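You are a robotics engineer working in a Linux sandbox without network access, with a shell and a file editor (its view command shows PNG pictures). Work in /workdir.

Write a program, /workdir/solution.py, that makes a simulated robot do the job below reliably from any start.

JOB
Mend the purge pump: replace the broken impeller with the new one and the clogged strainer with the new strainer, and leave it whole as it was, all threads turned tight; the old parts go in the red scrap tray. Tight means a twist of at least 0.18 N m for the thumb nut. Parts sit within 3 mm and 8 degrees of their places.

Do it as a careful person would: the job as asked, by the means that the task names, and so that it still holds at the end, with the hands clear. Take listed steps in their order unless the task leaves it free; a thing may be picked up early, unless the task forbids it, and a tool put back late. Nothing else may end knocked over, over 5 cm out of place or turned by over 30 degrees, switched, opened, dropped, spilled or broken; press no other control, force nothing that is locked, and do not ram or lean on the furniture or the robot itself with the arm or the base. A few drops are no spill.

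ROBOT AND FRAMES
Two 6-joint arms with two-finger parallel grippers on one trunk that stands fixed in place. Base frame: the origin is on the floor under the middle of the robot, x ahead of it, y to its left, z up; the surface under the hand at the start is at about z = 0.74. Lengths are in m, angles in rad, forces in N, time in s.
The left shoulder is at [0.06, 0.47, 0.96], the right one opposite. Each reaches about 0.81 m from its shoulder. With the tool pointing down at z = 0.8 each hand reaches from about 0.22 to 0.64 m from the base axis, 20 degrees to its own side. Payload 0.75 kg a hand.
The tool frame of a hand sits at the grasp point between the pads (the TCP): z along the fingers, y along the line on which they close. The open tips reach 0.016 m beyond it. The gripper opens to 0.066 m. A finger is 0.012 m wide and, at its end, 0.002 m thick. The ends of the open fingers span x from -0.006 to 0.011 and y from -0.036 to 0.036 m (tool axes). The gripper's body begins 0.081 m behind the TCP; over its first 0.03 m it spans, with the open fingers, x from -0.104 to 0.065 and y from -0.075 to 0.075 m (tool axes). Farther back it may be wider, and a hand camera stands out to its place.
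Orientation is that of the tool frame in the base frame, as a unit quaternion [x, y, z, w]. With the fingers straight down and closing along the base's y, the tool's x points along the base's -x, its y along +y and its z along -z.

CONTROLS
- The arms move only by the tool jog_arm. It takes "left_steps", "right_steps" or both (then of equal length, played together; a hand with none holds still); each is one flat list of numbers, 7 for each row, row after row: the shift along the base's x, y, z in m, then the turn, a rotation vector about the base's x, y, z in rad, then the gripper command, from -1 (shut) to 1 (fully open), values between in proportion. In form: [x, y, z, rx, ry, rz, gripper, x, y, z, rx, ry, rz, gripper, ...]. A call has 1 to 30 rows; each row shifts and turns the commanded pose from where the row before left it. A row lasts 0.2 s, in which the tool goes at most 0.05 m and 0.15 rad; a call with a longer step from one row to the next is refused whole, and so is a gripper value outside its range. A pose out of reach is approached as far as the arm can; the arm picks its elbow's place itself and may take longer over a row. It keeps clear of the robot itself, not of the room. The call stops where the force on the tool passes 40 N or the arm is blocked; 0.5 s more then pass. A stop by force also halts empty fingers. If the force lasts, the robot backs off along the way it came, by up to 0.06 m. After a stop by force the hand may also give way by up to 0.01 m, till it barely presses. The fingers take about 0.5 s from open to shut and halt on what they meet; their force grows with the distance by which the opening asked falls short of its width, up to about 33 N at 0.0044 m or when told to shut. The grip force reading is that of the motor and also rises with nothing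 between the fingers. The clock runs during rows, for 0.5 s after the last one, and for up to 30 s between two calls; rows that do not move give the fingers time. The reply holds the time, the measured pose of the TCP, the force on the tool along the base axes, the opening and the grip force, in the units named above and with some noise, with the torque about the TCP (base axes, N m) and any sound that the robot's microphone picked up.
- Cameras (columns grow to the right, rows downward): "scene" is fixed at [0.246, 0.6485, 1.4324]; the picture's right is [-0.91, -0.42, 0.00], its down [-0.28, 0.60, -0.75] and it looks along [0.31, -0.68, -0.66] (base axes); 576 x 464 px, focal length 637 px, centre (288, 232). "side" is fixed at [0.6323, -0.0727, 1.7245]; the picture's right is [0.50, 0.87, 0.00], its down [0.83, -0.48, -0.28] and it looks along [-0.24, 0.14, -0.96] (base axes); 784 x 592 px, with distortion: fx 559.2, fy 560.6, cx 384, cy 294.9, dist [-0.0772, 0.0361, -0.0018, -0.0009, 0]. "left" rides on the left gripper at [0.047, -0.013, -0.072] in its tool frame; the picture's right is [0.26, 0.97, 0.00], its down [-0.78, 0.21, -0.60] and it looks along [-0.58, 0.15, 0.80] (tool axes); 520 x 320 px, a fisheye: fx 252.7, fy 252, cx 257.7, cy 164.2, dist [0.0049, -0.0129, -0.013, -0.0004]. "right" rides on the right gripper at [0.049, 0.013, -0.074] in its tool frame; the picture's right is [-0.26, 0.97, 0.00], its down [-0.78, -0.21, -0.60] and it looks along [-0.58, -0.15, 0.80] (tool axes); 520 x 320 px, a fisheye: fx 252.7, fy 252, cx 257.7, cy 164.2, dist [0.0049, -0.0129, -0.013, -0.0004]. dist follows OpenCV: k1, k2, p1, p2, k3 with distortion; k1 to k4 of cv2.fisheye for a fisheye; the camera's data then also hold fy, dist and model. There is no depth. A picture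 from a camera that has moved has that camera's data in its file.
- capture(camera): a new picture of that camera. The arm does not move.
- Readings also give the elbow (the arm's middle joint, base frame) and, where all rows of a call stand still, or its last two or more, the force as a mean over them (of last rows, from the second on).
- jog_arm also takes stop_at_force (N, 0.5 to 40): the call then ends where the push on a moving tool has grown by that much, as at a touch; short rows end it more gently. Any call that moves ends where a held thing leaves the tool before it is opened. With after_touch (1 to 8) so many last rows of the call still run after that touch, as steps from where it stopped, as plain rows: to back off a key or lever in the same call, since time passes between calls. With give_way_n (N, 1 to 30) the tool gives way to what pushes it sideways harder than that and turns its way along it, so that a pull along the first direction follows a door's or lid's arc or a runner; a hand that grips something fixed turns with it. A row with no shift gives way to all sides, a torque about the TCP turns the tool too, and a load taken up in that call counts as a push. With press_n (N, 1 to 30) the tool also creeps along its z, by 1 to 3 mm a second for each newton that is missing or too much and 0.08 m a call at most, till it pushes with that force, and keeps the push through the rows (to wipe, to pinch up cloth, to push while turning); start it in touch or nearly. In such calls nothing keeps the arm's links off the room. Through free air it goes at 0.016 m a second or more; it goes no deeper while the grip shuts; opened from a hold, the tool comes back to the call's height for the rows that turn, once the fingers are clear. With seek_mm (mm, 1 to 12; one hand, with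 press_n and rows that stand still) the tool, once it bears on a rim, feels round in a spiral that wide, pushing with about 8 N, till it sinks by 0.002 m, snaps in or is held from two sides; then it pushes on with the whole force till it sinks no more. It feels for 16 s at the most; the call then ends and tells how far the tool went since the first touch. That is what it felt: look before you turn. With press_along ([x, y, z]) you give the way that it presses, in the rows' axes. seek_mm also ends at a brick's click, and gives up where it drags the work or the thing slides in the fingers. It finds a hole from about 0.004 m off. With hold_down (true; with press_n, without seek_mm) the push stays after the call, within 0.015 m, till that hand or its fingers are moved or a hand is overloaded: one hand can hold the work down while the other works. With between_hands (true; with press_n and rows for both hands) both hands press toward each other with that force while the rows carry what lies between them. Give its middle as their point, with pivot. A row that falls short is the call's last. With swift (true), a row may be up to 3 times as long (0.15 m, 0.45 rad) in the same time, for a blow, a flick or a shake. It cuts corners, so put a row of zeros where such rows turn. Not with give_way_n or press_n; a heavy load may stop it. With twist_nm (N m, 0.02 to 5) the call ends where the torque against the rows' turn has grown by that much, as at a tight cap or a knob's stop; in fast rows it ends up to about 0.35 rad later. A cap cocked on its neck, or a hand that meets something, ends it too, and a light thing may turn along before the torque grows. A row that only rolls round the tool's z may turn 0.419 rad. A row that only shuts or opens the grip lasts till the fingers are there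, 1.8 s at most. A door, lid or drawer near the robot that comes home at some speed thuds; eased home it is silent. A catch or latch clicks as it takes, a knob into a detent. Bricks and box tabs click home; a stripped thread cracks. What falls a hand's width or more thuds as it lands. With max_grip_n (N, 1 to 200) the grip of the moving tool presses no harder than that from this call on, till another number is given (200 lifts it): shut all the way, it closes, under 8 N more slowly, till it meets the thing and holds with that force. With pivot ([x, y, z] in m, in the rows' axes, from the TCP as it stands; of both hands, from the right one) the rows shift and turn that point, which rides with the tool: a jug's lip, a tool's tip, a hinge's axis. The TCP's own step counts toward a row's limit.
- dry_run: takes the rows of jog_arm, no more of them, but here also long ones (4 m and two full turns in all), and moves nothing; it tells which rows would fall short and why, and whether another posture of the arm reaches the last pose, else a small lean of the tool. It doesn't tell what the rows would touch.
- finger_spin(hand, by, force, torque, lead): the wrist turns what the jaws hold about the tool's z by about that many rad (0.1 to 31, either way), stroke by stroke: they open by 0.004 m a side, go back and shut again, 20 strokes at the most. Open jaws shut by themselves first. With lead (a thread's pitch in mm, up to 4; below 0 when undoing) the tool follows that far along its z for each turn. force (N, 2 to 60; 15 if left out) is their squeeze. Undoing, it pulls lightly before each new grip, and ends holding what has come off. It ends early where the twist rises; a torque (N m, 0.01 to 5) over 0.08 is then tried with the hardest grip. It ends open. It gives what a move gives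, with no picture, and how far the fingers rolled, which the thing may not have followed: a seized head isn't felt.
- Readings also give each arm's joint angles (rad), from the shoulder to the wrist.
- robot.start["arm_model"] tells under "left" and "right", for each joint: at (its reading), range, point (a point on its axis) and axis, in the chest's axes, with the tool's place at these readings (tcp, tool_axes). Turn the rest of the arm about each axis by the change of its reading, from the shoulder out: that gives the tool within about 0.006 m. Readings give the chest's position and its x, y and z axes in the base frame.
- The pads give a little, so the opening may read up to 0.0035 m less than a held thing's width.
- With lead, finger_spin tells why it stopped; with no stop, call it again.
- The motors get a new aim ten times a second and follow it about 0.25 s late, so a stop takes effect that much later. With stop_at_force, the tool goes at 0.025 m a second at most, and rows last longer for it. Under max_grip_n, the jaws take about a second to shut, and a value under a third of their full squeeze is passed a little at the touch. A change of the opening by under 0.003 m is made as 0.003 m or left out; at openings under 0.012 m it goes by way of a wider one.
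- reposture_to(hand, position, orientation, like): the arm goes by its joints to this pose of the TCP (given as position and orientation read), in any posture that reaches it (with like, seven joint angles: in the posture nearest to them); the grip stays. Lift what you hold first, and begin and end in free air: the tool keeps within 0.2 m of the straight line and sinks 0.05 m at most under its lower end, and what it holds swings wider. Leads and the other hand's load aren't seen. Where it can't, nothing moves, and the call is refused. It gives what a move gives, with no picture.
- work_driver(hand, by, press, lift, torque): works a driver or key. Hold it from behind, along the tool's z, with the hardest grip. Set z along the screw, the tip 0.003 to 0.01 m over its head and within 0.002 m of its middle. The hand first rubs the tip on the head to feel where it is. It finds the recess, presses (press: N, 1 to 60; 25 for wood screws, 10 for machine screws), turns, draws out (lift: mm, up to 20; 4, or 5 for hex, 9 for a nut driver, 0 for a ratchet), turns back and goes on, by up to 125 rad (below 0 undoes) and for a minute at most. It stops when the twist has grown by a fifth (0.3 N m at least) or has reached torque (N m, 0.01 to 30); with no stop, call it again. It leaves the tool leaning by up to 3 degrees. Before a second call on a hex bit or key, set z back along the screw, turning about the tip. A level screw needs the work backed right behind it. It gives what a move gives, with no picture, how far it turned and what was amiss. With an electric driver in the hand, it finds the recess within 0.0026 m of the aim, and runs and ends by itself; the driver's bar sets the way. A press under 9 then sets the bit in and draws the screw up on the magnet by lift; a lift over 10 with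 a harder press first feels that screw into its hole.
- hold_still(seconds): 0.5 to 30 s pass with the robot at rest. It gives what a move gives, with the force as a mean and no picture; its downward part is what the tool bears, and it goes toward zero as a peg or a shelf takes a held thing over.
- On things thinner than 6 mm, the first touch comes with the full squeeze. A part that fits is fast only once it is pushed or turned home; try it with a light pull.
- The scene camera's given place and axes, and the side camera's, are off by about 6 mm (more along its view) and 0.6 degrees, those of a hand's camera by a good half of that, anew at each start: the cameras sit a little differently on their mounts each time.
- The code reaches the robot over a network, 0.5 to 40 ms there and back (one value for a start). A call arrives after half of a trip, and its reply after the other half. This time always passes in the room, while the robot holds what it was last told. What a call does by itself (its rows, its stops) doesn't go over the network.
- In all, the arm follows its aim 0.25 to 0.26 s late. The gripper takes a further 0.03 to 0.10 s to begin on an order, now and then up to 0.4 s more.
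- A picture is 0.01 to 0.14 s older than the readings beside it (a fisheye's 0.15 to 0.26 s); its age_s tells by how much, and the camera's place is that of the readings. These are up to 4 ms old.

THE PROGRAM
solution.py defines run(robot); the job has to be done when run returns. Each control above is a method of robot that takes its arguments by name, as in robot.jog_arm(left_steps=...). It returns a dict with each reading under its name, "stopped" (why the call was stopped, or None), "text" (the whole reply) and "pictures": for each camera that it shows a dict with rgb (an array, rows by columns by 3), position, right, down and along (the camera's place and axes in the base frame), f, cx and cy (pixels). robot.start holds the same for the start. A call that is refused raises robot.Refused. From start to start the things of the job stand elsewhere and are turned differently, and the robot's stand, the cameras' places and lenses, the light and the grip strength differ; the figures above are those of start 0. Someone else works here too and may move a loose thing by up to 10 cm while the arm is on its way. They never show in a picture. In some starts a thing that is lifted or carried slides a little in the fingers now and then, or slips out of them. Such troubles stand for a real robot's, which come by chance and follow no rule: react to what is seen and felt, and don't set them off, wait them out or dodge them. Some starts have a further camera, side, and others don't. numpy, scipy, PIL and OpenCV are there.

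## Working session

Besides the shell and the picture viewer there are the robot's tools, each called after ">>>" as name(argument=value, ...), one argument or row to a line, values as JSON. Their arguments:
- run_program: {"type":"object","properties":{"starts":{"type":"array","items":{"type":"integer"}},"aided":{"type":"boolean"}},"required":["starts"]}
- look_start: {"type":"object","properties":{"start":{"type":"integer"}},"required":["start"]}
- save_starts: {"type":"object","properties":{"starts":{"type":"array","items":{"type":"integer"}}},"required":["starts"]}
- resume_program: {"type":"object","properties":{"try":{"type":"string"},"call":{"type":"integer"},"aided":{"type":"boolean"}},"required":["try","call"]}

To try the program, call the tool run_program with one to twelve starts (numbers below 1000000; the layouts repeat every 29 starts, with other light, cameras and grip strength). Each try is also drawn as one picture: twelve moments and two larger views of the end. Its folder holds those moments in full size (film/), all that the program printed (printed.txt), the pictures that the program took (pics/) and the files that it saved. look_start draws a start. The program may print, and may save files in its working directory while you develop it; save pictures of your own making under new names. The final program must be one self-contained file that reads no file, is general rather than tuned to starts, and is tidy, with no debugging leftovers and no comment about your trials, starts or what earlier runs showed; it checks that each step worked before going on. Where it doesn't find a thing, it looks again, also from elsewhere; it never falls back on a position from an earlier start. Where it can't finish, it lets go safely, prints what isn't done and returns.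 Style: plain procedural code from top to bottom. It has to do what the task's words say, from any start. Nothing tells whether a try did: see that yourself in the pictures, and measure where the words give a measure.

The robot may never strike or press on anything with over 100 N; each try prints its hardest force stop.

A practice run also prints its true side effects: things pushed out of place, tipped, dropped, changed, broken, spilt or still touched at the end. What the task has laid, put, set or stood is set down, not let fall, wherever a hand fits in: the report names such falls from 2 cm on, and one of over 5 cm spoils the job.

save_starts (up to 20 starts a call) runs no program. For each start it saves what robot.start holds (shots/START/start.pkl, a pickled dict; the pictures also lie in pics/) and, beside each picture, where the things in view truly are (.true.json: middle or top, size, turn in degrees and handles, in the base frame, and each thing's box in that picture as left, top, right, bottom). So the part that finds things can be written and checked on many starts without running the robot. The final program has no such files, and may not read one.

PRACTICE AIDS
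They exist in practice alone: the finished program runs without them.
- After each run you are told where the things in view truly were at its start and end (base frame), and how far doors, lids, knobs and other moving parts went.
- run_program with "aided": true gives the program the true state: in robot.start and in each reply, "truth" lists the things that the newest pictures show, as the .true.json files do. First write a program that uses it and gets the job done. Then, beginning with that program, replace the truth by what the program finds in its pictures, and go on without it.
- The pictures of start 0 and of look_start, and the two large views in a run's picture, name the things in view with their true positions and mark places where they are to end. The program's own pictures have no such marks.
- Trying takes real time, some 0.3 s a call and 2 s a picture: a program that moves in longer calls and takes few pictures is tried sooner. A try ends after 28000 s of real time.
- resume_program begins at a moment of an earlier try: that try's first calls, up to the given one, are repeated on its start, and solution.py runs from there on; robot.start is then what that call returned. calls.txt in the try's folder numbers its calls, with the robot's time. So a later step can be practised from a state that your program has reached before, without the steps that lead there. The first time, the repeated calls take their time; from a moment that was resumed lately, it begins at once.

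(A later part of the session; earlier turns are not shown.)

>>> run_program(
  starts=[171,172,173,174,175,176,177,178,179,180,181,182],
)

```text
start 171: the program ran to its end; ended at 1052 s after 692 calls; force stops 0; side effects: none; picture: runs/042_start171/film.png
truly, at the start (base frame, m): purge pump body middle [0.439, -0.008, 0.793], turned -56.0 degrees; new impeller middle [0.572, 0.111, 0.762], turned -96.0 degrees; new strainer middle [0.352, 0.161, 0.763], turned -170.0 degrees; pump cover middle [0.439, -0.008, 0.826], turned -56.0 degrees; thumb nut middle [0.403, 0.047, 0.832], turned -56.0 degrees; thumb nut middle [0.476, -0.063, 0.832], turned -56.0 degrees; red scrap tray top [0.486, -0.207, 0.753], turned -90.0 degrees; purge pump parts board middle [0.417, 0.028, 0.744], turned -90.0 degrees; red scrap tray middle [0.486, -0.207, 0.761], turned -90.0 degrees; folded teal t-shirt middle [0.373, -0.408, 0.771], turned -89.0 degrees; folded teal t-shirt middle [0.367, -0.403, 0.75], turned -91.0 degrees
truly, at the end (base frame, m): purge pump body middle [0.438, -0.013, 0.793], turned -60.0 degrees; new impeller middle [0.427, 0.006, 0.816], turned -120.0 degrees; new strainer middle [0.452, -0.038, 0.817], turned 131.0 degrees; pump cover middle [0.439, -0.012, 0.826], turned -60.0 degrees; thumb nut middle [0.405, 0.044, 0.832], turned 58.0 degrees; thumb nut middle [0.471, -0.07, 0.832], turned 28.0 degrees; broken impeller middle [0.49, -0.232, 0.766], turned -82.0 degrees; clogged strainer middle [0.511, -0.18, 0.767], turned -72.0 degrees; red scrap tray top [0.492, -0.207, 0.753], turned -90.0 degrees; folded teal t-shirt middle [0.373, -0.408, 0.771], turned -89.0 degrees; folded teal t-shirt middle [0.367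, -0.403, 0.75], turned -91.0 degrees; red long-sleeved top middle [0.5, 0.448, 0.768], its own corners (two of the hem, then the upper outer ends) [[0.513, 0.364, 0.744], [0.469, 0.373, 0.741], [0.427, 0.452, 0.755], [0.498, 0.508, 0.755]], the middle of its top edge [0.419, 0.469, 0.753], 15% lying open; red scrap tray middle [0.492, -0.207, 0.761], turned -90.0 degrees; yellow t-shirt middle [0.593, -0.395, 0.769], its own corners (two of the hem, then the upper outer ends) [[0.642, -0.415, 0.742], [0.576, -0.41, 0.741], [0.508, -0.415, 0.741], [0.659, -0.357, 0.741]], the middle of its top edge [0.539, -0.38, 0.762], 20% lying open
The pump is mended.

start 172: the program ran to its end; ended at 1073 s after 688 calls; force stops 0; side effects: none; picture: runs/042_start172/film.png
truly, at the start (base frame, m): purge pump body middle [0.451, -0.107, 0.793], turned -90.0 degrees; new impeller middle [0.553, 0.118, 0.762], turned -127.0 degrees; new strainer middle [0.391, 0.154, 0.763], turned 29.0 degrees; pump cover middle [0.451, -0.107, 0.826], turned -90.0 degrees; thumb nut middle [0.451, -0.041, 0.832], turned -90.0 degrees; thumb nut middle [0.451, -0.173, 0.832], turned -90.0 degrees; red scrap tray top [0.5, -0.305, 0.753], turned -90.0 degrees; purge pump parts board middle [0.43, -0.07, 0.744], turned -90.0 degrees; red long-sleeved top middle [0.5, 0.348, 0.768], its own corners (two of the hem, then the upper outer ends) [[0.513, 0.264, 0.744], [0.469, 0.273, 0.741], [0.427, 0.352, 0.755], [0.498, 0.408, 0.755]], the middle of its top edge [0.419, 0.369, 0.753], 15% lying open; red scrap tray middle [0.5, -0.305, 0.761], turned -90.0 degrees
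truly, at the end (base frame, m): purge pump body middle [0.457, -0.115, 0.793], turned -90.0 degrees; new impeller middle [0.457, -0.094, 0.816], turned -146.0 degrees; new strainer middle [0.457, -0.144, 0.817], turned -20.0 degrees; pump cover middle [0.458, -0.114, 0.826], turned -90.0 degrees; thumb nut middle [0.457, -0.049, 0.832], turned 65.0 degrees; thumb nut middle [0.456, -0.181, 0.832], turned 31.0 degrees; broken impeller middle [0.503, -0.281, 0.766], turned -121.0 degrees; clogged strainer middle [0.482, -0.335, 0.767], turned -122.0 degrees; red scrap tray top [0.503, -0.306, 0.753], turned -90.0 degrees; folded teal t-shirt middle [0.373, -0.508, 0.771], turned -89.0 degrees; folded teal t-shirt middle [0.366, -0.503, 0.75], turned -91.0 degrees; red long-sleeved top middle [0.5, 0.348, 0.768], its own corners (two of the hem, then the upper outer ends) [[0.513, 0.264, 0.744], [0.469, 0.273, 0.741], [0.427, 0.352, 0.755], [0.498, 0.408, 0.755]], the middle of its top edge [0.419, 0.369, 0.753], 15% lying open; red scrap tray middle [0.503, -0.306, 0.761], turned -90.0 degrees; yellow t-shirt middle [0.593, -0.495, 0.769], its own corners (two of the hem, then the upper outer ends) [[0.642, -0.515, 0.742], [0.576, -0.51, 0.741], [0.508, -0.515, 0.741], [0.659, -0.457, 0.741]], the middle of its top edge [0.539, -0.48, 0.762], 20% lying open
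The pump is mended.

start 173: the program ran to its end; ended at 1051 s after 690 calls; force stops 0; side effects: none; picture: runs/042_start173/film.png
truly, at the start (base frame, m): purge pump body middle [0.472, 0.046, 0.793], turned -74.0 degrees; new impeller middle [0.407, 0.267, 0.762], turned 73.0 degrees; new strainer middle [0.36, 0.162, 0.763], turned 47.0 degrees; pump cover middle [0.472, 0.046, 0.826], turned -74.0 degrees; thumb nut middle [0.454, 0.11, 0.832], turned -74.0 degrees; thumb nut middle [0.491, -0.017, 0.832], turned -74.0 degrees; red scrap tray top [0.5, -0.205, 0.753], turned -90.0 degrees; red scrap tray middle [0.5, -0.205, 0.761], turned -90.0 degrees; purge pump parts board middle [0.43, 0.03, 0.744], turned -90.0 degrees; folded teal t-shirt middle [0.373, -0.408, 0.771], turned -89.0 degrees; folded teal t-shirt middle [0.367, -0.402, 0.75], turned -91.0 degrees; yellow t-shirt middle [0.594, -0.395, 0.769], its own corners (two of the hem, then the upper outer ends) [[0.642, -0.415, 0.742], [0.576, -0.409, 0.741], [0.508, -0.415, 0.741], [0.659, -0.357, 0.741]], the middle of its top edge [0.539, -0.38, 0.762], 20% lying open
truly, at the end (base frame, m): purge pump body middle [0.476, 0.046, 0.793], turned -74.0 degrees; new impeller middle [0.471, 0.067, 0.816], turned 51.0 degrees; new strainer middle [0.485, 0.019, 0.817], turned 3.0 degrees; pump cover middle [0.477, 0.047, 0.826], turned -74.0 degrees; thumb nut middle [0.458, 0.109, 0.832], turned 78.0 degrees; thumb nut middle [0.495, -0.018, 0.832], turned -55.0 degrees; broken impeller middle [0.507, -0.176, 0.766], turned -91.0 degrees; clogged strainer middle [0.483, -0.233, 0.767], turned -92.0 degrees; red scrap tray top [0.504, -0.204, 0.753], turned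 -90.0 degrees; folded teal t-shirt middle [0.373, -0.408, 0.771], turned -89.0 degrees; folded teal t-shirt middle [0.367, -0.402, 0.75], turned -91.0 degrees; red long-sleeved top middle [0.5, 0.448, 0.768], its own corners (two of the hem, then the upper outer ends) [[0.513, 0.364, 0.744], [0.469, 0.373, 0.741], [0.427, 0.452, 0.755], [0.498, 0.508, 0.755]], the middle of its top edge [0.419, 0.469, 0.753], 15% lying open; yellow t-shirt middle [0.594, -0.395, 0.769], its own corners (two of the hem, then the upper outer ends) [[0.642, -0.415, 0.742], [0.576, -0.409, 0.741], [0.508, -0.415, 0.741], [0.659, -0.357, 0.741]], the middle of its top edge [0.539, -0.38, 0.762], 20% lying open; red scrap tray middle [0.504, -0.204, 0.761], turned -90.0 degrees
The pump is mended.

start 174: the program ran to its end; ended at 966 s after 618 calls; force stops 0; side effects: none; picture: runs/042_start174/film.png
truly, at the start (base frame, m): purge pump body middle [0.377, 0.006, 0.793], turned -70.0 degrees; new impeller middle [0.442, 0.201, 0.762], turned -112.0 degrees; new strainer middle [0.416, -0.16, 0.763], turned -87.0 degrees; pump cover middle [0.377, 0.006, 0.826], turned -70.0 degrees; thumb nut middle [0.355, 0.068, 0.832], turned -70.0 degrees; thumb nut middle [0.399, -0.056, 0.832], turned -70.0 degrees; red scrap tray top [0.557, -0.109, 0.753], turned 28.0 degrees; purge pump parts board middle [0.43, -0.02, 0.744], turned -90.0 degrees; red scrap tray middle [0.557, -0.109, 0.761], turned 28.0 degrees; red long-sleeved top middle [0.5, 0.398, 0.768], its own corners (two of the hem, then the upper outer ends) [[0.513, 0.314, 0.744], [0.469, 0.323, 0.741], [0.427, 0.402, 0.755], [0.498, 0.458, 0.755]], the middle of its top edge [0.419, 0.419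, 0.753], 15% lying open; folded teal t-shirt middle [0.373, -0.458, 0.771], turned -89.0 degrees; folded teal t-shirt middle [0.366, -0.453, 0.75], turned -91.0 degrees
truly, at the end (base frame, m): purge pump body middle [0.38, 0.009, 0.793], turned -68.0 degrees; new impeller middle [0.371, 0.029, 0.816], turned -131.0 degrees; new strainer middle [0.39, -0.018, 0.817], turned -75.0 degrees; pump cover middle [0.381, 0.009, 0.826], turned -68.0 degrees; thumb nut middle [0.355, 0.071, 0.832], turned 78.0 degrees; thumb nut middle [0.404, -0.052, 0.832], turned -21.0 degrees; broken impeller middle [0.541, -0.117, 0.766], turned -77.0 degrees; clogged strainer middle [0.593, -0.112, 0.767], turned -88.0 degrees; red scrap tray top [0.559, -0.109, 0.753], turned 28.0 degrees; folded teal t-shirt middle [0.373, -0.458, 0.771], turned -89.0 degrees; folded teal t-shirt middle [0.366, -0.453, 0.75], turned -91.0 degrees; red long-sleeved top middle [0.5, 0.398, 0.768], its own corners (two of the hem, then the upper outer ends) [[0.513, 0.314, 0.744], [0.469, 0.323, 0.741], [0.427, 0.402, 0.755], [0.498, 0.458, 0.755]], the middle of its top edge [0.419, 0.419, 0.753], 15% lying open; yellow t-shirt middle [0.593, -0.445, 0.769], its own corners (two of the hem, then the upper outer ends) [[0.642, -0.465, 0.742], [0.576, -0.46, 0.741], [0.508, -0.465, 0.741], [0.659, -0.407, 0.741]], the middle of its top edge [0.539, -0.43, 0.762], 20% lying open
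Trouble trying to fit the cover: the cover does not show where it was
The pump is mended.

start 175: the program ran to its end; ended at 1059 s after 688 calls; force stops 0; side effects: none; picture: runs/042_start175/film.png
truly, at the start (base frame, m): purge pump body middle [0.417, 0.065, 0.793], turned -51.0 degrees; new impeller middle [0.467, 0.254, 0.762], turned -109.0 degrees; new strainer middle [0.413, 0.226, 0.763], turned -175.0 degrees; pump cover middle [0.417, 0.065, 0.826], turned -51.0 degrees; thumb nut middle [0.375, 0.116, 0.832], turned -51.0 degrees; thumb nut middle [0.458, 0.013, 0.832], turned -51.0 degrees; red scrap tray top [0.5, -0.155, 0.753], turned -90.0 degrees; red scrap tray middle [0.5, -0.155, 0.761], turned -90.0 degrees; purge pump parts board middle [0.43, 0.08, 0.744], turned -90.0 degrees; red long-sleeved top middle [0.5, 0.498, 0.768], its own corners (two of the hem, then the upper outer ends) [[0.513, 0.414, 0.744], [0.469, 0.423, 0.741], [0.427, 0.502, 0.755], [0.498, 0.558, 0.755]], the middle of its top edge [0.419, 0.519, 0.753], 15% lying open; folded teal t-shirt middle [0.373, -0.358, 0.771], turned -89.0 degrees; folded teal t-shirt middle [0.367, -0.353, 0.75], turned -91.0 degrees
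truly, at the end (base frame, m): purge pump body middle [0.417, 0.061, 0.793], turned -50.0 degrees; new impeller middle [0.403, 0.077, 0.816], turned -138.0 degrees; new strainer middle [0.434, 0.039, 0.817], turned 161.0 degrees; pump cover middle [0.417, 0.06, 0.826], turned -50.0 degrees; thumb nut middle [0.374, 0.111, 0.832], turned 101.0 degrees; thumb nut middle [0.459, 0.01, 0.832], turned -40.0 degrees; broken impeller middle [0.506, -0.179, 0.766], turned -74.0 degrees; clogged strainer middle [0.503, -0.129, 0.767], turned -64.0 degrees; red scrap tray top [0.504, -0.155, 0.753], turned -90.0 degrees; folded teal t-shirt middle [0.373, -0.358, 0.771], turned -89.0 degrees; folded teal t-shirt middle [0.367, -0.353, 0.75], turned -91.0 degrees; red long-sleeved top middle [0.5, 0.498, 0.768], its own corners (two of the hem, then the upper outer ends) [[0.513, 0.414, 0.744], [0.469, 0.423, 0.741], [0.427, 0.502, 0.755], [0.498, 0.558, 0.755]], the middle of its top edge [0.419, 0.519, 0.753], 15% lying open; yellow t-shirt middle [0.593, -0.345, 0.769], its own corners (two of the hem, then the upper outer ends) [[0.642, -0.365, 0.742], [0.576, -0.36, 0.741], [0.508, -0.365, 0.741], [0.659, -0.307, 0.741]], the middle of its top edge [0.539, -0.33, 0.762], 20% lying open; red scrap tray middle [0.504, -0.155, 0.761], turned -90.0 degrees; purge pump parts board middle [0.433, 0.08, 0.744], turned -90.0 degrees
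The pump is mended.

start 176: the program ran to its end; ended at 991 s after 637 calls; force stops 0; side effects: none; picture: runs/042_start176/film.png
truly, at the start (base frame, m): purge pump body middle [0.349, -0.078, 0.793], turned -76.0 degrees; new impeller middle [0.485, 0.022, 0.762], turned 127.0 degrees; new strainer middle [0.371, 0.106, 0.763], turned -143.0 degrees; pump cover middle [0.349, -0.078, 0.826], turned -76.0 degrees; thumb nut middle [0.333, -0.014, 0.832], turned -76.0 degrees; thumb nut middle [0.365, -0.142, 0.832], turned -76.0 degrees; red scrap tray top [0.524, -0.115, 0.753], turned 88.0 degrees; red scrap tray middle [0.524, -0.115, 0.761], turned 88.0 degrees; purge pump parts board middle [0.43, -0.07, 0.744], turned -90.0 degrees; folded teal t-shirt middle [0.373, -0.508, 0.771], turned -89.0 degrees; folded teal t-shirt middle [0.366, -0.503, 0.75], turned -91.0 degrees; red long-sleeved top middle [0.5, 0.348, 0.768], its own corners (two of the hem, then the upper outer ends) [[0.513, 0.264, 0.744], [0.469, 0.273, 0.741], [0.427, 0.352, 0.755], [0.498, 0.408, 0.755]], the middle of its top edge [0.419, 0.369, 0.753], 15% lying open; yellow t-shirt middle [0.593, -0.495, 0.769], its own corners (two of the hem, then the upper outer ends) [[0.642, -0.515, 0.742], [0.576, -0.51, 0.741], [0.508, -0.515, 0.741], [0.659, -0.457, 0.741]], the middle of its top edge [0.539, -0.48, 0.762], 20% lying open
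truly, at the end (base frame, m): purge pump body middle [0.347, -0.077, 0.793], turned -77.0 degrees; new impeller middle [0.342, -0.056, 0.816], turned 113.0 degrees; new strainer middle [0.353, -0.104, 0.817], turned 168.0 degrees; pump cover middle [0.347, -0.076, 0.826], turned -77.0 degrees; thumb nut middle [0.331, -0.013, 0.832], turned 16.0 degrees; thumb nut middle [0.362, -0.141, 0.832], turned 63.0 degrees; broken impeller middle [0.526, -0.088, 0.766], turned -91.0 degrees; clogged strainer middle [0.5, -0.145, 0.767], turned -88.0 degrees; red scrap tray top [0.524, -0.116, 0.753], turned 88.0 degrees; folded teal t-shirt middle [0.373, -0.508, 0.771], turned -89.0 degrees; folded teal t-shirt middle [0.366, -0.503, 0.75], turned -91.0 degrees; red long-sleeved top middle [0.5, 0.348, 0.768], its own corners (two of the hem, then the upper outer ends) [[0.513, 0.264, 0.744], [0.469, 0.273, 0.741], [0.427, 0.352, 0.755], [0.498, 0.408, 0.755]], the middle of its top edge [0.419, 0.369, 0.753], 15% lying open; yellow t-shirt middle [0.593, -0.495, 0.769], its own corners (two of the hem, then the upper outer ends) [[0.642, -0.515, 0.742], [0.576, -0.51, 0.741], [0.508, -0.515, 0.741], [0.659, -0.457, 0.741]], the middle of its top edge [0.539, -0.48, 0.762], 20% lying open
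Trouble trying to fit the new impeller: the new impeller does not show where it was
The pump is mended.

start 177: the program ran to its end; ended at 967 s after 608 calls; force stops 0; side effects: none; picture: runs/042_start177/film.png
truly, at the start (base frame, m): purge pump body middle [0.388, 0.005, 0.793], turned -72.0 degrees; new impeller middle [0.521, 0.227, 0.762], turned -70.0 degrees; new strainer middle [0.373, 0.224, 0.763], turned 51.0 degrees; pump cover middle [0.388, 0.005, 0.826], turned -72.0 degrees; thumb nut middle [0.368, 0.068, 0.832], turned -72.0 degrees; thumb nut middle [0.407, -0.058, 0.832], turned -72.0 degrees; red scrap tray top [0.5, -0.205, 0.753], turned -90.0 degrees; red scrap tray middle [0.5, -0.205, 0.761], turned -90.0 degrees; purge pump parts board middle [0.43, 0.03, 0.744], turned -90.0 degrees; folded teal t-shirt middle [0.373, -0.408, 0.771], turned -89.0 degrees; folded teal t-shirt middle [0.367, -0.402, 0.75], turned -91.0 degrees
truly, at the end (base frame, m): purge pump body middle [0.389, 0.008, 0.793], turned -71.0 degrees; new impeller middle [0.382, 0.028, 0.816], turned -97.0 degrees; new strainer middle [0.398, -0.019, 0.817], turned 33.0 degrees; pump cover middle [0.39, 0.007, 0.826], turned -71.0 degrees; thumb nut middle [0.367, 0.071, 0.832], turned 107.0 degrees; thumb nut middle [0.41, -0.054, 0.832], turned -3.0 degrees; broken impeller middle [0.505, -0.178, 0.766], turned -95.0 degrees; clogged strainer middle [0.48, -0.233, 0.767], turned -94.0 degrees; red scrap tray top [0.502, -0.204, 0.753], turned -90.0 degrees; folded teal t-shirt middle [0.373, -0.408, 0.771], turned -89.0 degrees; folded teal t-shirt middle [0.367, -0.402, 0.75], turned -91.0 degrees; red long-sleeved top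 middle [0.5, 0.448, 0.768], its own corners (two of the hem, then the upper outer ends) [[0.513, 0.364, 0.744], [0.469, 0.373, 0.741], [0.427, 0.452, 0.755], [0.498, 0.508, 0.755]], the middle of its top edge [0.419, 0.469, 0.753], 15% lying open; yellow t-shirt middle [0.594, -0.395, 0.769], its own corners (two of the hem, then the upper outer ends) [[0.642, -0.415, 0.742], [0.576, -0.409, 0.741], [0.508, -0.415, 0.741], [0.659, -0.357, 0.741]], the middle of its top edge [0.539, -0.38, 0.762], 20% lying open; red scrap tray middle [0.502, -0.204, 0.761], turned -90.0 degrees
Trouble trying to fit the cover: the cover does not show where it was
The pump is mended.

start 178: the program ran to its end; ended at 946 s after 608 calls; force stops 0; side effects: none; picture: runs/042_start178/film.png
truly, at the start (base frame, m): purge pump body middle [0.397, -0.005, 0.793], turned -97.0 degrees; new impeller middle [0.547, 0.239, 0.762], turned -50.0 degrees; new strainer middle [0.339, 0.178, 0.763], turned -176.0 degrees; pump cover middle [0.397, -0.005, 0.826], turned -97.0 degrees; thumb nut middle [0.405, 0.06, 0.832], turned -97.0 degrees; thumb nut middle [0.389, -0.071, 0.832], turned -97.0 degrees; red scrap tray top [0.5, -0.205, 0.753], turned -90.0 degrees; red scrap tray middle [0.5, -0.205, 0.761], turned -90.0 degrees; purge pump parts board middle [0.43, 0.03, 0.744], turned -90.0 degrees; folded teal t-shirt middle [0.373, -0.408, 0.771], turned -89.0 degrees; folded teal t-shirt middle [0.367, -0.402, 0.75], turned -91.0 degrees; yellow t-shirt middle [0.594, -0.395, 0.769], its own corners (two of the hem, then the upper outer ends) [[0.642, -0.415, 0.742], [0.576, -0.409, 0.741], [0.508, -0.415, 0.741], [0.659, -0.357, 0.741]], the middle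 of its top edge [0.539, -0.38, 0.762], 20% lying open; red long-sleeved top middle [0.5, 0.448, 0.768], its own corners (two of the hem, then the upper outer ends) [[0.513, 0.364, 0.744], [0.469, 0.373, 0.741], [0.427, 0.452, 0.755], [0.498, 0.508, 0.755]], the middle of its top edge [0.419, 0.469, 0.753], 15% lying open
truly, at the end (base frame, m): purge pump body middle [0.396, 0.001, 0.793], turned -96.0 degrees; new impeller middle [0.398, 0.022, 0.816], turned -77.0 degrees; new strainer middle [0.392, -0.027, 0.817], turned 173.0 degrees; pump cover middle [0.396, 0.001, 0.826], turned -96.0 degrees; thumb nut middle [0.403, 0.066, 0.832], turned 4.0 degrees; thumb nut middle [0.389, -0.065, 0.832], turned 5.0 degrees; broken impeller middle [0.503, -0.225, 0.766], turned -124.0 degrees; clogged strainer middle [0.523, -0.171, 0.767], turned -114.0 degrees; red scrap tray top [0.504, -0.202, 0.753], turned -90.0 degrees; folded teal t-shirt middle [0.373, -0.408, 0.771], turned -89.0 degrees; folded teal t-shirt middle [0.367, -0.402, 0.75], turned -91.0 degrees; red long-sleeved top middle [0.5, 0.448, 0.768], its own corners (two of the hem, then the upper outer ends) [[0.513, 0.364, 0.744], [0.469, 0.373, 0.741], [0.427, 0.452, 0.755], [0.498, 0.508, 0.755]], the middle of its top edge [0.419, 0.469, 0.753], 15% lying open; yellow t-shirt middle [0.594, -0.395, 0.769], its own corners (two of the hem, then the upper outer ends) [[0.642, -0.415, 0.742], [0.576, -0.409, 0.741], [0.508, -0.415, 0.741], [0.659, -0.357, 0.741]], the middle of its top edge [0.539, -0.38, 0.762], 20% lying open; red scrap tray middle [0.504, -0.202, 0.761], turned -90.0 degrees
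The pump is mended.

start 179: the program ran to its end; ended at 1059 s after 677 calls; force stops 0; side effects: none; picture: runs/042_start179/film.png
truly, at the start (base frame, m): purge pump body middle [0.398, 0.094, 0.793], turned -96.0 degrees; new impeller middle [0.541, 0.189, 0.762], turned 143.0 degrees; new strainer middle [0.38, 0.256, 0.763], turned -84.0 degrees; pump cover middle [0.398, 0.094, 0.826], turned -96.0 degrees; thumb nut middle [0.405, 0.159, 0.832], turned -96.0 degrees; thumb nut middle [0.391, 0.028, 0.832], turned -96.0 degrees; red scrap tray top [0.5, -0.155, 0.753], turned -90.0 degrees; purge pump parts board middle [0.43, 0.08, 0.744], turned -90.0 degrees; red scrap tray middle [0.5, -0.155, 0.761], turned -90.0 degrees; red long-sleeved top middle [0.5, 0.498, 0.768], its own corners (two of the hem, then the upper outer ends) [[0.513, 0.414, 0.744], [0.469, 0.423, 0.741], [0.427, 0.502, 0.755], [0.498, 0.558, 0.755]], the middle of its top edge [0.419, 0.519, 0.753], 15% lying open; folded teal t-shirt middle [0.373, -0.358, 0.771], turned -89.0 degrees; folded teal t-shirt middle [0.367, -0.353, 0.75], turned -91.0 degrees; yellow t-shirt middle [0.593, -0.345, 0.769], its own corners (two of the hem, then the upper outer ends) [[0.642, -0.365, 0.742], [0.576, -0.36, 0.741], [0.508, -0.365, 0.741], [0.659, -0.307, 0.741]], the middle of its top edge [0.539, -0.33, 0.762], 20% lying open
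truly, at the end (base frame, m): purge pump body middle [0.394, 0.091, 0.793], turned -97.0 degrees; new impeller middle [0.396, 0.113, 0.816], turned 119.0 degrees; new strainer middle [0.391, 0.063, 0.817], turned -109.0 degrees; pump cover middle [0.394, 0.09, 0.826], turned -97.0 degrees; thumb nut middle [0.402, 0.157, 0.832], turned 65.0 degrees; thumb nut middle [0.386, 0.026, 0.832], turned -8.0 degrees; broken impeller middle [0.502, -0.178, 0.766], turned -121.0 degrees; clogged strainer middle [0.523, -0.124, 0.767], turned -114.0 degrees; red scrap tray top [0.502, -0.154, 0.753], turned -90.0 degrees; folded teal t-shirt middle [0.373, -0.358, 0.771], turned -89.0 degrees; folded teal t-shirt middle [0.367, -0.353, 0.75], turned -91.0 degrees; red long-sleeved top middle [0.5, 0.498, 0.768], its own corners (two of the hem, then the upper outer ends) [[0.513, 0.414, 0.744], [0.469, 0.423, 0.741], [0.427, 0.502, 0.755], [0.498, 0.558, 0.755]], the middle of its top edge [0.419, 0.519, 0.753], 15% lying open; yellow t-shirt middle [0.593, -0.345, 0.769], its own corners (two of the hem, then the upper outer ends) [[0.642, -0.365, 0.742], [0.576, -0.36, 0.741], [0.508, -0.365, 0.741], [0.659, -0.307, 0.741]], the middle of its top edge [0.539, -0.33, 0.762], 20% lying open; red scrap tray middle [0.502, -0.154, 0.761], turned -90.0 degrees
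Trouble trying to fit the cover: the cover does not show where it was
The pump is mended.

start 180: the program ran to its end; ended at 1025 s after 657 calls; force stops 0; side effects: none; picture: runs/042_start180/film.png
truly, at the start (base frame, m): purge pump body middle [0.447, -0.056, 0.793], turned -99.0 degrees; new impeller middle [0.492, 0.152, 0.762], turned -133.0 degrees; new strainer middle [0.33, 0.142, 0.763], turned 34.0 degrees; pump cover middle [0.447, -0.056, 0.826], turned -99.0 degrees; thumb nut middle [0.457, 0.009, 0.832], turned -99.0 degrees; thumb nut middle [0.437, -0.121, 0.832], turned -99.0 degrees; red scrap tray top [0.5, -0.305, 0.753], turned -90.0 degrees; purge pump parts board middle [0.43, -0.07, 0.744], turned -90.0 degrees; red scrap tray middle [0.5, -0.305, 0.761], turned -90.0 degrees
truly, at the end (base frame, m): purge pump body middle [0.442, -0.055, 0.793], turned -99.0 degrees; new impeller middle [0.445, -0.033, 0.816], turned -151.0 degrees; new strainer middle [0.438, -0.084, 0.817], turned -4.0 degrees; pump cover middle [0.443, -0.054, 0.826], turned -99.0 degrees; thumb nut middle [0.452, 0.01, 0.832], turned -2.0 degrees; thumb nut middle [0.432, -0.12, 0.832], turned 69.0 degrees; broken impeller middle [0.503, -0.33, 0.766], turned -135.0 degrees; clogged strainer middle [0.52, -0.276, 0.767], turned -126.0 degrees; red scrap tray top [0.503, -0.306, 0.753], turned -90.0 degrees; folded teal t-shirt middle [0.373, -0.508, 0.771], turned -89.0 degrees; folded teal t-shirt middle [0.366, -0.503, 0.75], turned -91.0 degrees; red long-sleeved top middle [0.5, 0.348, 0.768], its own corners (two of the hem, then the upper outer ends) [[0.513, 0.264, 0.744], [0.469, 0.273, 0.741], [0.427, 0.352,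 0.755], [0.498, 0.408, 0.755]], the middle of its top edge [0.419, 0.369, 0.753], 15% lying open; red scrap tray middle [0.503, -0.306, 0.761], turned -90.0 degrees; yellow t-shirt middle [0.593, -0.495, 0.769], its own corners (two of the hem, then the upper outer ends) [[0.642, -0.515, 0.742], [0.576, -0.51, 0.741], [0.508, -0.515, 0.741], [0.659, -0.457, 0.741]], the middle of its top edge [0.539, -0.48, 0.762], 20% lying open
The pump is mended.

start 181: the program ran to its end; ended at 1057 s after 663 calls; force stops 0; side effects: none; picture: runs/042_start181/film.png
truly, at the start (base frame, m): purge pump body middle [0.438, 0.047, 0.793], turned -94.0 degrees; new impeller middle [0.568, 0.121, 0.762], turned -21.0 degrees; new strainer middle [0.412, 0.285, 0.763], turned -132.0 degrees; pump cover middle [0.438, 0.047, 0.826], turned -94.0 degrees; thumb nut middle [0.443, 0.113, 0.832], turned -94.0 degrees; thumb nut middle [0.433, -0.019, 0.832], turned -94.0 degrees; red scrap tray top [0.5, -0.155, 0.753], turned -90.0 degrees; purge pump parts board middle [0.43, 0.08, 0.744], turned -90.0 degrees; red scrap tray middle [0.5, -0.155, 0.761], turned -90.0 degrees; folded teal t-shirt middle [0.373, -0.358, 0.771], turned -89.0 degrees; red long-sleeved top middle [0.5, 0.498, 0.768], its own corners (two of the hem, then the upper outer ends) [[0.513, 0.414, 0.744], [0.469, 0.423, 0.741], [0.427, 0.502, 0.755], [0.498, 0.558, 0.755]], the middle of its top edge [0.419, 0.519, 0.753], 15% lying open; folded teal t-shirt middle [0.367, -0.353, 0.75], turned -91.0 degrees
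truly, at the end (base frame, m): purge pump body middle [0.447, 0.052, 0.793], turned -93.0 degrees; new impeller middle [0.448, 0.073, 0.816], turned -31.0 degrees; new strainer middle [0.446, 0.023, 0.817], turned -157.0 degrees; pump cover middle [0.448, 0.051, 0.826], turned -93.0 degrees; thumb nut middle [0.45, 0.117, 0.832], turned 83.0 degrees; thumb nut middle [0.443, -0.014, 0.832], turned 12.0 degrees; broken impeller middle [0.505, -0.175, 0.766], turned -121.0 degrees; clogged strainer middle [0.521, -0.122, 0.767], turned -111.0 degrees; red scrap tray top [0.502, -0.154, 0.753], turned -90.0 degrees; folded teal t-shirt middle [0.373, -0.358, 0.771], turned -89.0 degrees; folded teal t-shirt middle [0.367, -0.353, 0.75], turned -91.0 degrees; red long-sleeved top middle [0.5, 0.498, 0.768], its own corners (two of the hem, then the upper outer ends) [[0.513, 0.414, 0.744], [0.469, 0.423, 0.741], [0.427, 0.502, 0.755], [0.498, 0.558, 0.755]], the middle of its top edge [0.419, 0.519, 0.753], 15% lying open; yellow t-shirt middle [0.593, -0.345, 0.769], its own corners (two of the hem, then the upper outer ends) [[0.642, -0.365, 0.742], [0.576, -0.36, 0.741], [0.508, -0.365, 0.741], [0.659, -0.307, 0.741]], the middle of its top edge [0.539, -0.33, 0.762], 20% lying open; red scrap tray middle [0.502, -0.154, 0.761], turned -90.0 degrees; purge pump parts board middle [0.433, 0.081, 0.744], turned -90.0 degrees
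Trouble trying to screw the left nut tight: the left nut does not show where it was
The pump is mended.

start 182: the program ran to its end; ended at 1052 s after 684 calls; force stops 0; side effects: none; picture: runs/042_start182/film.png
truly, at the start (base frame, m): purge pump body middle [0.458, -0.02, 0.793], turned -95.0 degrees; new impeller middle [0.622, 0.1, 0.762], turned -14.0 degrees; new strainer middle [0.429, 0.226, 0.763], turned 77.0 degrees; pump cover middle [0.458, -0.02, 0.826], turned -95.0 degrees; thumb nut middle [0.463, 0.046, 0.832], turned -95.0 degrees; thumb nut middle [0.452, -0.086, 0.832], turned -95.0 degrees; red scrap tray top [0.55, -0.205, 0.753], turned -90.0 degrees; purge pump parts board middle [0.48, 0.03, 0.744], turned -90.0 degrees; red scrap tray middle [0.55, -0.205, 0.761], turned -90.0 degrees; folded teal t-shirt middle [0.423, -0.408, 0.771], turned -89.0 degrees; folded teal t-shirt middle [0.417, -0.402, 0.75], turned -91.0 degrees
truly, at the end (base frame, m): purge pump body middle [0.453, -0.018, 0.793], turned -95.0 degrees; new impeller middle [0.454, 0.004, 0.816], turned -31.0 degrees; new strainer middle [0.45, -0.047, 0.817], turned 54.0 degrees; pump cover middle [0.454, -0.019, 0.826], turned -95.0 degrees; thumb nut middle [0.459, 0.048, 0.832], turned -16.0 degrees; thumb nut middle [0.447, -0.084, 0.832], turned -26.0 degrees; broken impeller middle [0.555, -0.23, 0.766], turned -123.0 degrees; clogged strainer middle [0.572, -0.176, 0.767], turned -115.0 degrees; red scrap tray top [0.553, -0.205, 0.753], turned -90.0 degrees; folded teal t-shirt middle [0.423, -0.408, 0.771], turned -89.0 degrees; folded teal t-shirt middle [0.417, -0.402, 0.75], turned -91.0 degrees; red long-sleeved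 top middle [0.55, 0.448, 0.768], its own corners (two of the hem, then the upper outer ends) [[0.563, 0.364, 0.744], [0.519, 0.373, 0.741], [0.477, 0.452, 0.755], [0.548, 0.508, 0.755]], the middle of its top edge [0.469, 0.469, 0.753], 15% lying open; red scrap tray middle [0.553, -0.205, 0.761], turned -90.0 degrees; yellow t-shirt middle [0.644, -0.395, 0.769], its own corners (two of the hem, then the upper outer ends) [[0.692, -0.415, 0.742], [0.626, -0.409, 0.741], [0.558, -0.415, 0.741], [0.709, -0.357, 0.741]], the middle of its top edge [0.589, -0.38, 0.762], 20% lying open
The pump is mended.
```

```bash
cd /workdir; cmp solution.py dev/solution_v12.py && echo same
```

```text
same
```

```bash
cd /workdir; python3 - <<'EOF'
import numpy as np
R={171:(438,-13,-60,427,6,452,-38,439,-12,405,44,471,-70),172:(457,-115,-90,457,-94,457,-144,458,-114,457,-49,456,-181),
173:(476,46,-74,471,67,485,19,477,47,458,109,495,-18),174:(380,9,-68,371,29,390,-18,381,9,355,71,404,-52),
175:(417,61,-50,403,77,434,39,417,60,374,111,459,10),176:(347,-77,-77,342,-56,353,-104,347,-76,331,-13,362,-141),
177:(389,8,-71,382,28,398,-19,390,7,367,71,410,-54),178:(396,1,-96,398,22,392,-27,396,1,403,66,389,-65),
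179:(394,91,-97,396,113,391,63,394,90,402,157,386,26),180:(442,-55,-99,445,-33,438,-84,443,-54,452,10,432,-120),
181:(447,52,-93,448,73,446,23,448,51,450,117,443,-14),182:(453,-18,-95,454,4,450,-47,454,-19,459,48,447,-84)}
for s,r in R.items():
    u=np.array([np.cos(np.radians(r[2])),np.sin(np.radians(r[2]))]); p=np.reshape(r[3:],(5,2))-r[:2]
    print(s,np.round(np.linalg.norm(p-np.outer([-22,28.5,0,-66,66],u),axis=1),1))
EOF
grep -n "#" solution.py | grep -v "# -----" | cut -c1-130 | tail -32
```

```text
171 [0.1 0.4 1.4 0.2 0.2]
172 [1.  0.5 1.4 0.  1. ]
173 [1.1 1.2 1.4 0.5 1. ]
174 [0.9 0.9 1.  0.9 0.7]
175 [0.9 1.3 1.  0.8 0.6]
176 [0.4 0.9 1.  1.2 0.3]
177 [0.8 0.3 1.4 0.8 0.6]
178 [0.9 1.1 0.  0.6 0.4]
179 [0.7 0.6 1.  0.5 0.5]
180 [0.5 1.  1.4 0.4 0.4]
181 [1.  0.7 1.4 1.  0.6]
182 [0.9 0.8 1.4 0.4 0.4]
20:OPEN = 0.066                    # widest opening of a gripper
21:TIP = 0.016                     # from the TCP to the fingertips
22:WRIST = 0.2                     # from the wrist to the TCP
23:EASY_REACH = 0.545              # shoulder to wrist, seen from above, for steady work
24:FULL_REACH = 0.59               # shoulder to wrist at the most
25:BOARD = 0.749                   # height of the board that the things stand on
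27:CARRY = BOARD + 0.135           # height of the fingertips on the way
28:LEANS = (-0.6, 0.75)            # how far the tool can lean with its fingertips on the board
29:STEEP = 1.3                     # from this tilt the cover, stood on one end, comes down upright
30:STUD = 0.066                    # from the middle of the pump to each stud
32:THREAD = 0.006                  # how far a nut rises till it is free
33:STROKE = 1.8                    # how far the fingers can turn a nut beside the domes
34:TWIST = 0.22                    # a tight nut takes this torque, with the wrist's friction
35:FIRM = 0.17                     # the noisy readings have to pass it by that much in all
37:job = SimpleNamespace()         # the robot, its last reply and what is known of the things
124:    sign = np.r_[np.ones(5), -np.sign(axis[5] @ tcp[:3, 2])]    # a positive roll unscrews
276:    if not press:       # the sum of the rows drifts off the true command; the joints tell by how much
443:# The ranges of brightness and of warmth; where two do not overlap, their edge has a known sign.
646:# A thing's pose in the camera is sought as outer @ nudge(change) @ inner,
647:# where doubt tells how large each of the six parts of the change may be.
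743:    if abs(guess[2, 2]) < 0.3:      # the light falls on the side of a thing that lies
779:# Green, red over green, and green over blue: their ranges as logarithms, relative to the board.
917:# What a thing looks like from afar: a patch, and the mix of colours in which it stands out.
1066:    if thing is job.cover:      # on the pump it has no surround to stand out from
1117:            part.where = "lost"     # what fell may have knocked it aside and lie in its place
1280:            part.rise = max(0, part.rise - PITCH)       # a nut needs another turn
1353:            break       # under such a lean, more pressing would turn the part in the fingers
1470:    if abs(x) < 0.11 and abs(y) < 0.1:      # out from under the pump's hose barbs
1629:        # At the start the tool hangs a little under the pose that it is told to hold.
1632:        # The joints' errors mostly cancel at the fingertips.
1656:    # Each hand takes the cover by the dome on its side; the cover's frame stands under that dome.
1762:        see_lying(part, 0.003)      # till it shows in the tray, it counts as fallen
```

View /workdir/runs/042_start182/film.png

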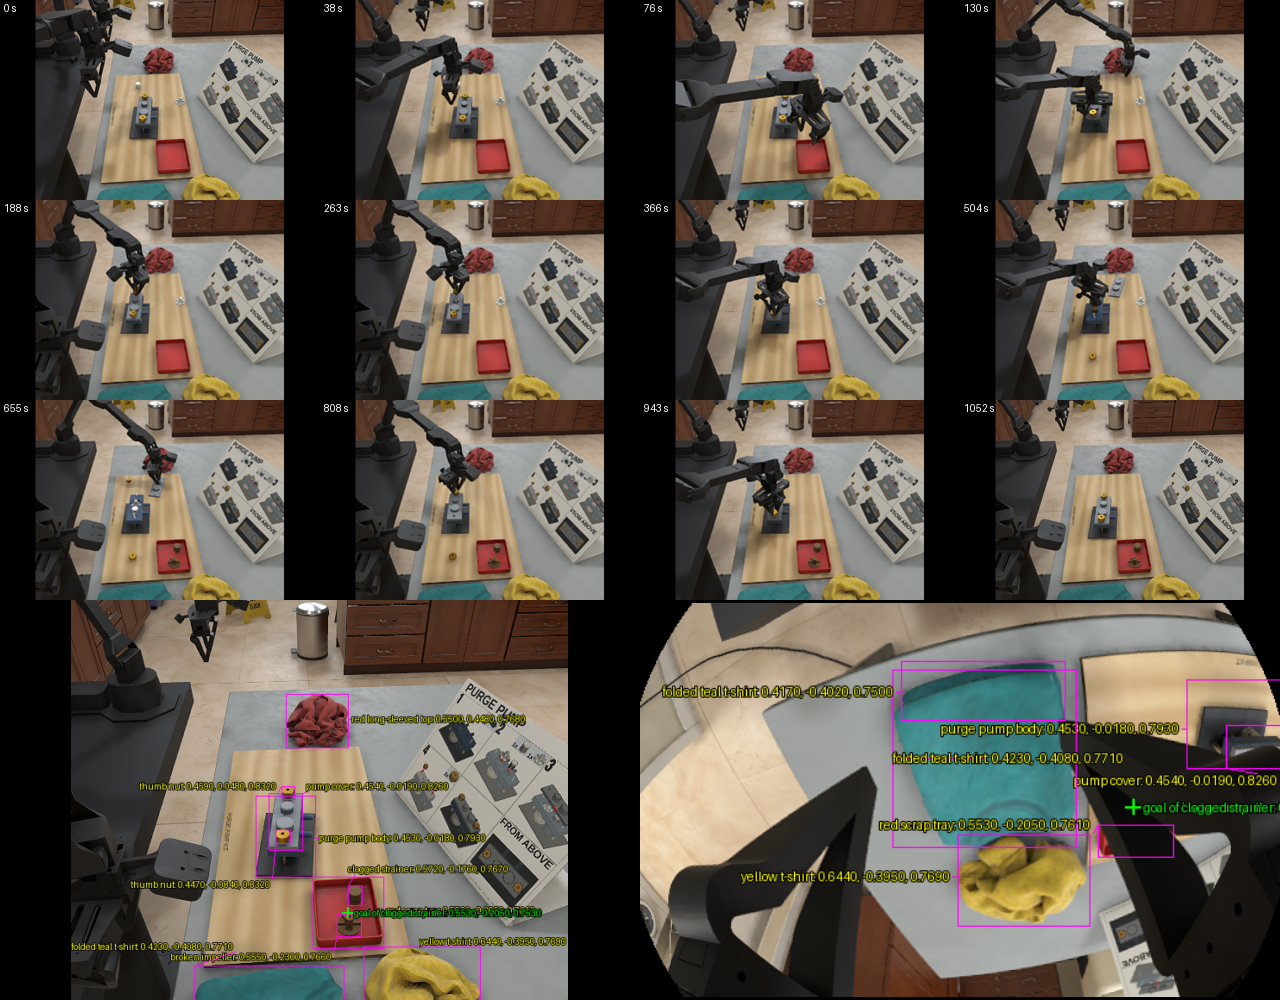

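```bash
cd /workdir && cmp solution.py dev/solution_v12.py && echo identical && python3 -c "import ast;ast.parse(open('solution.py').read());print('parses')" && wc -l solution.py
```

```text
identical
parses
1855 solution.py
```

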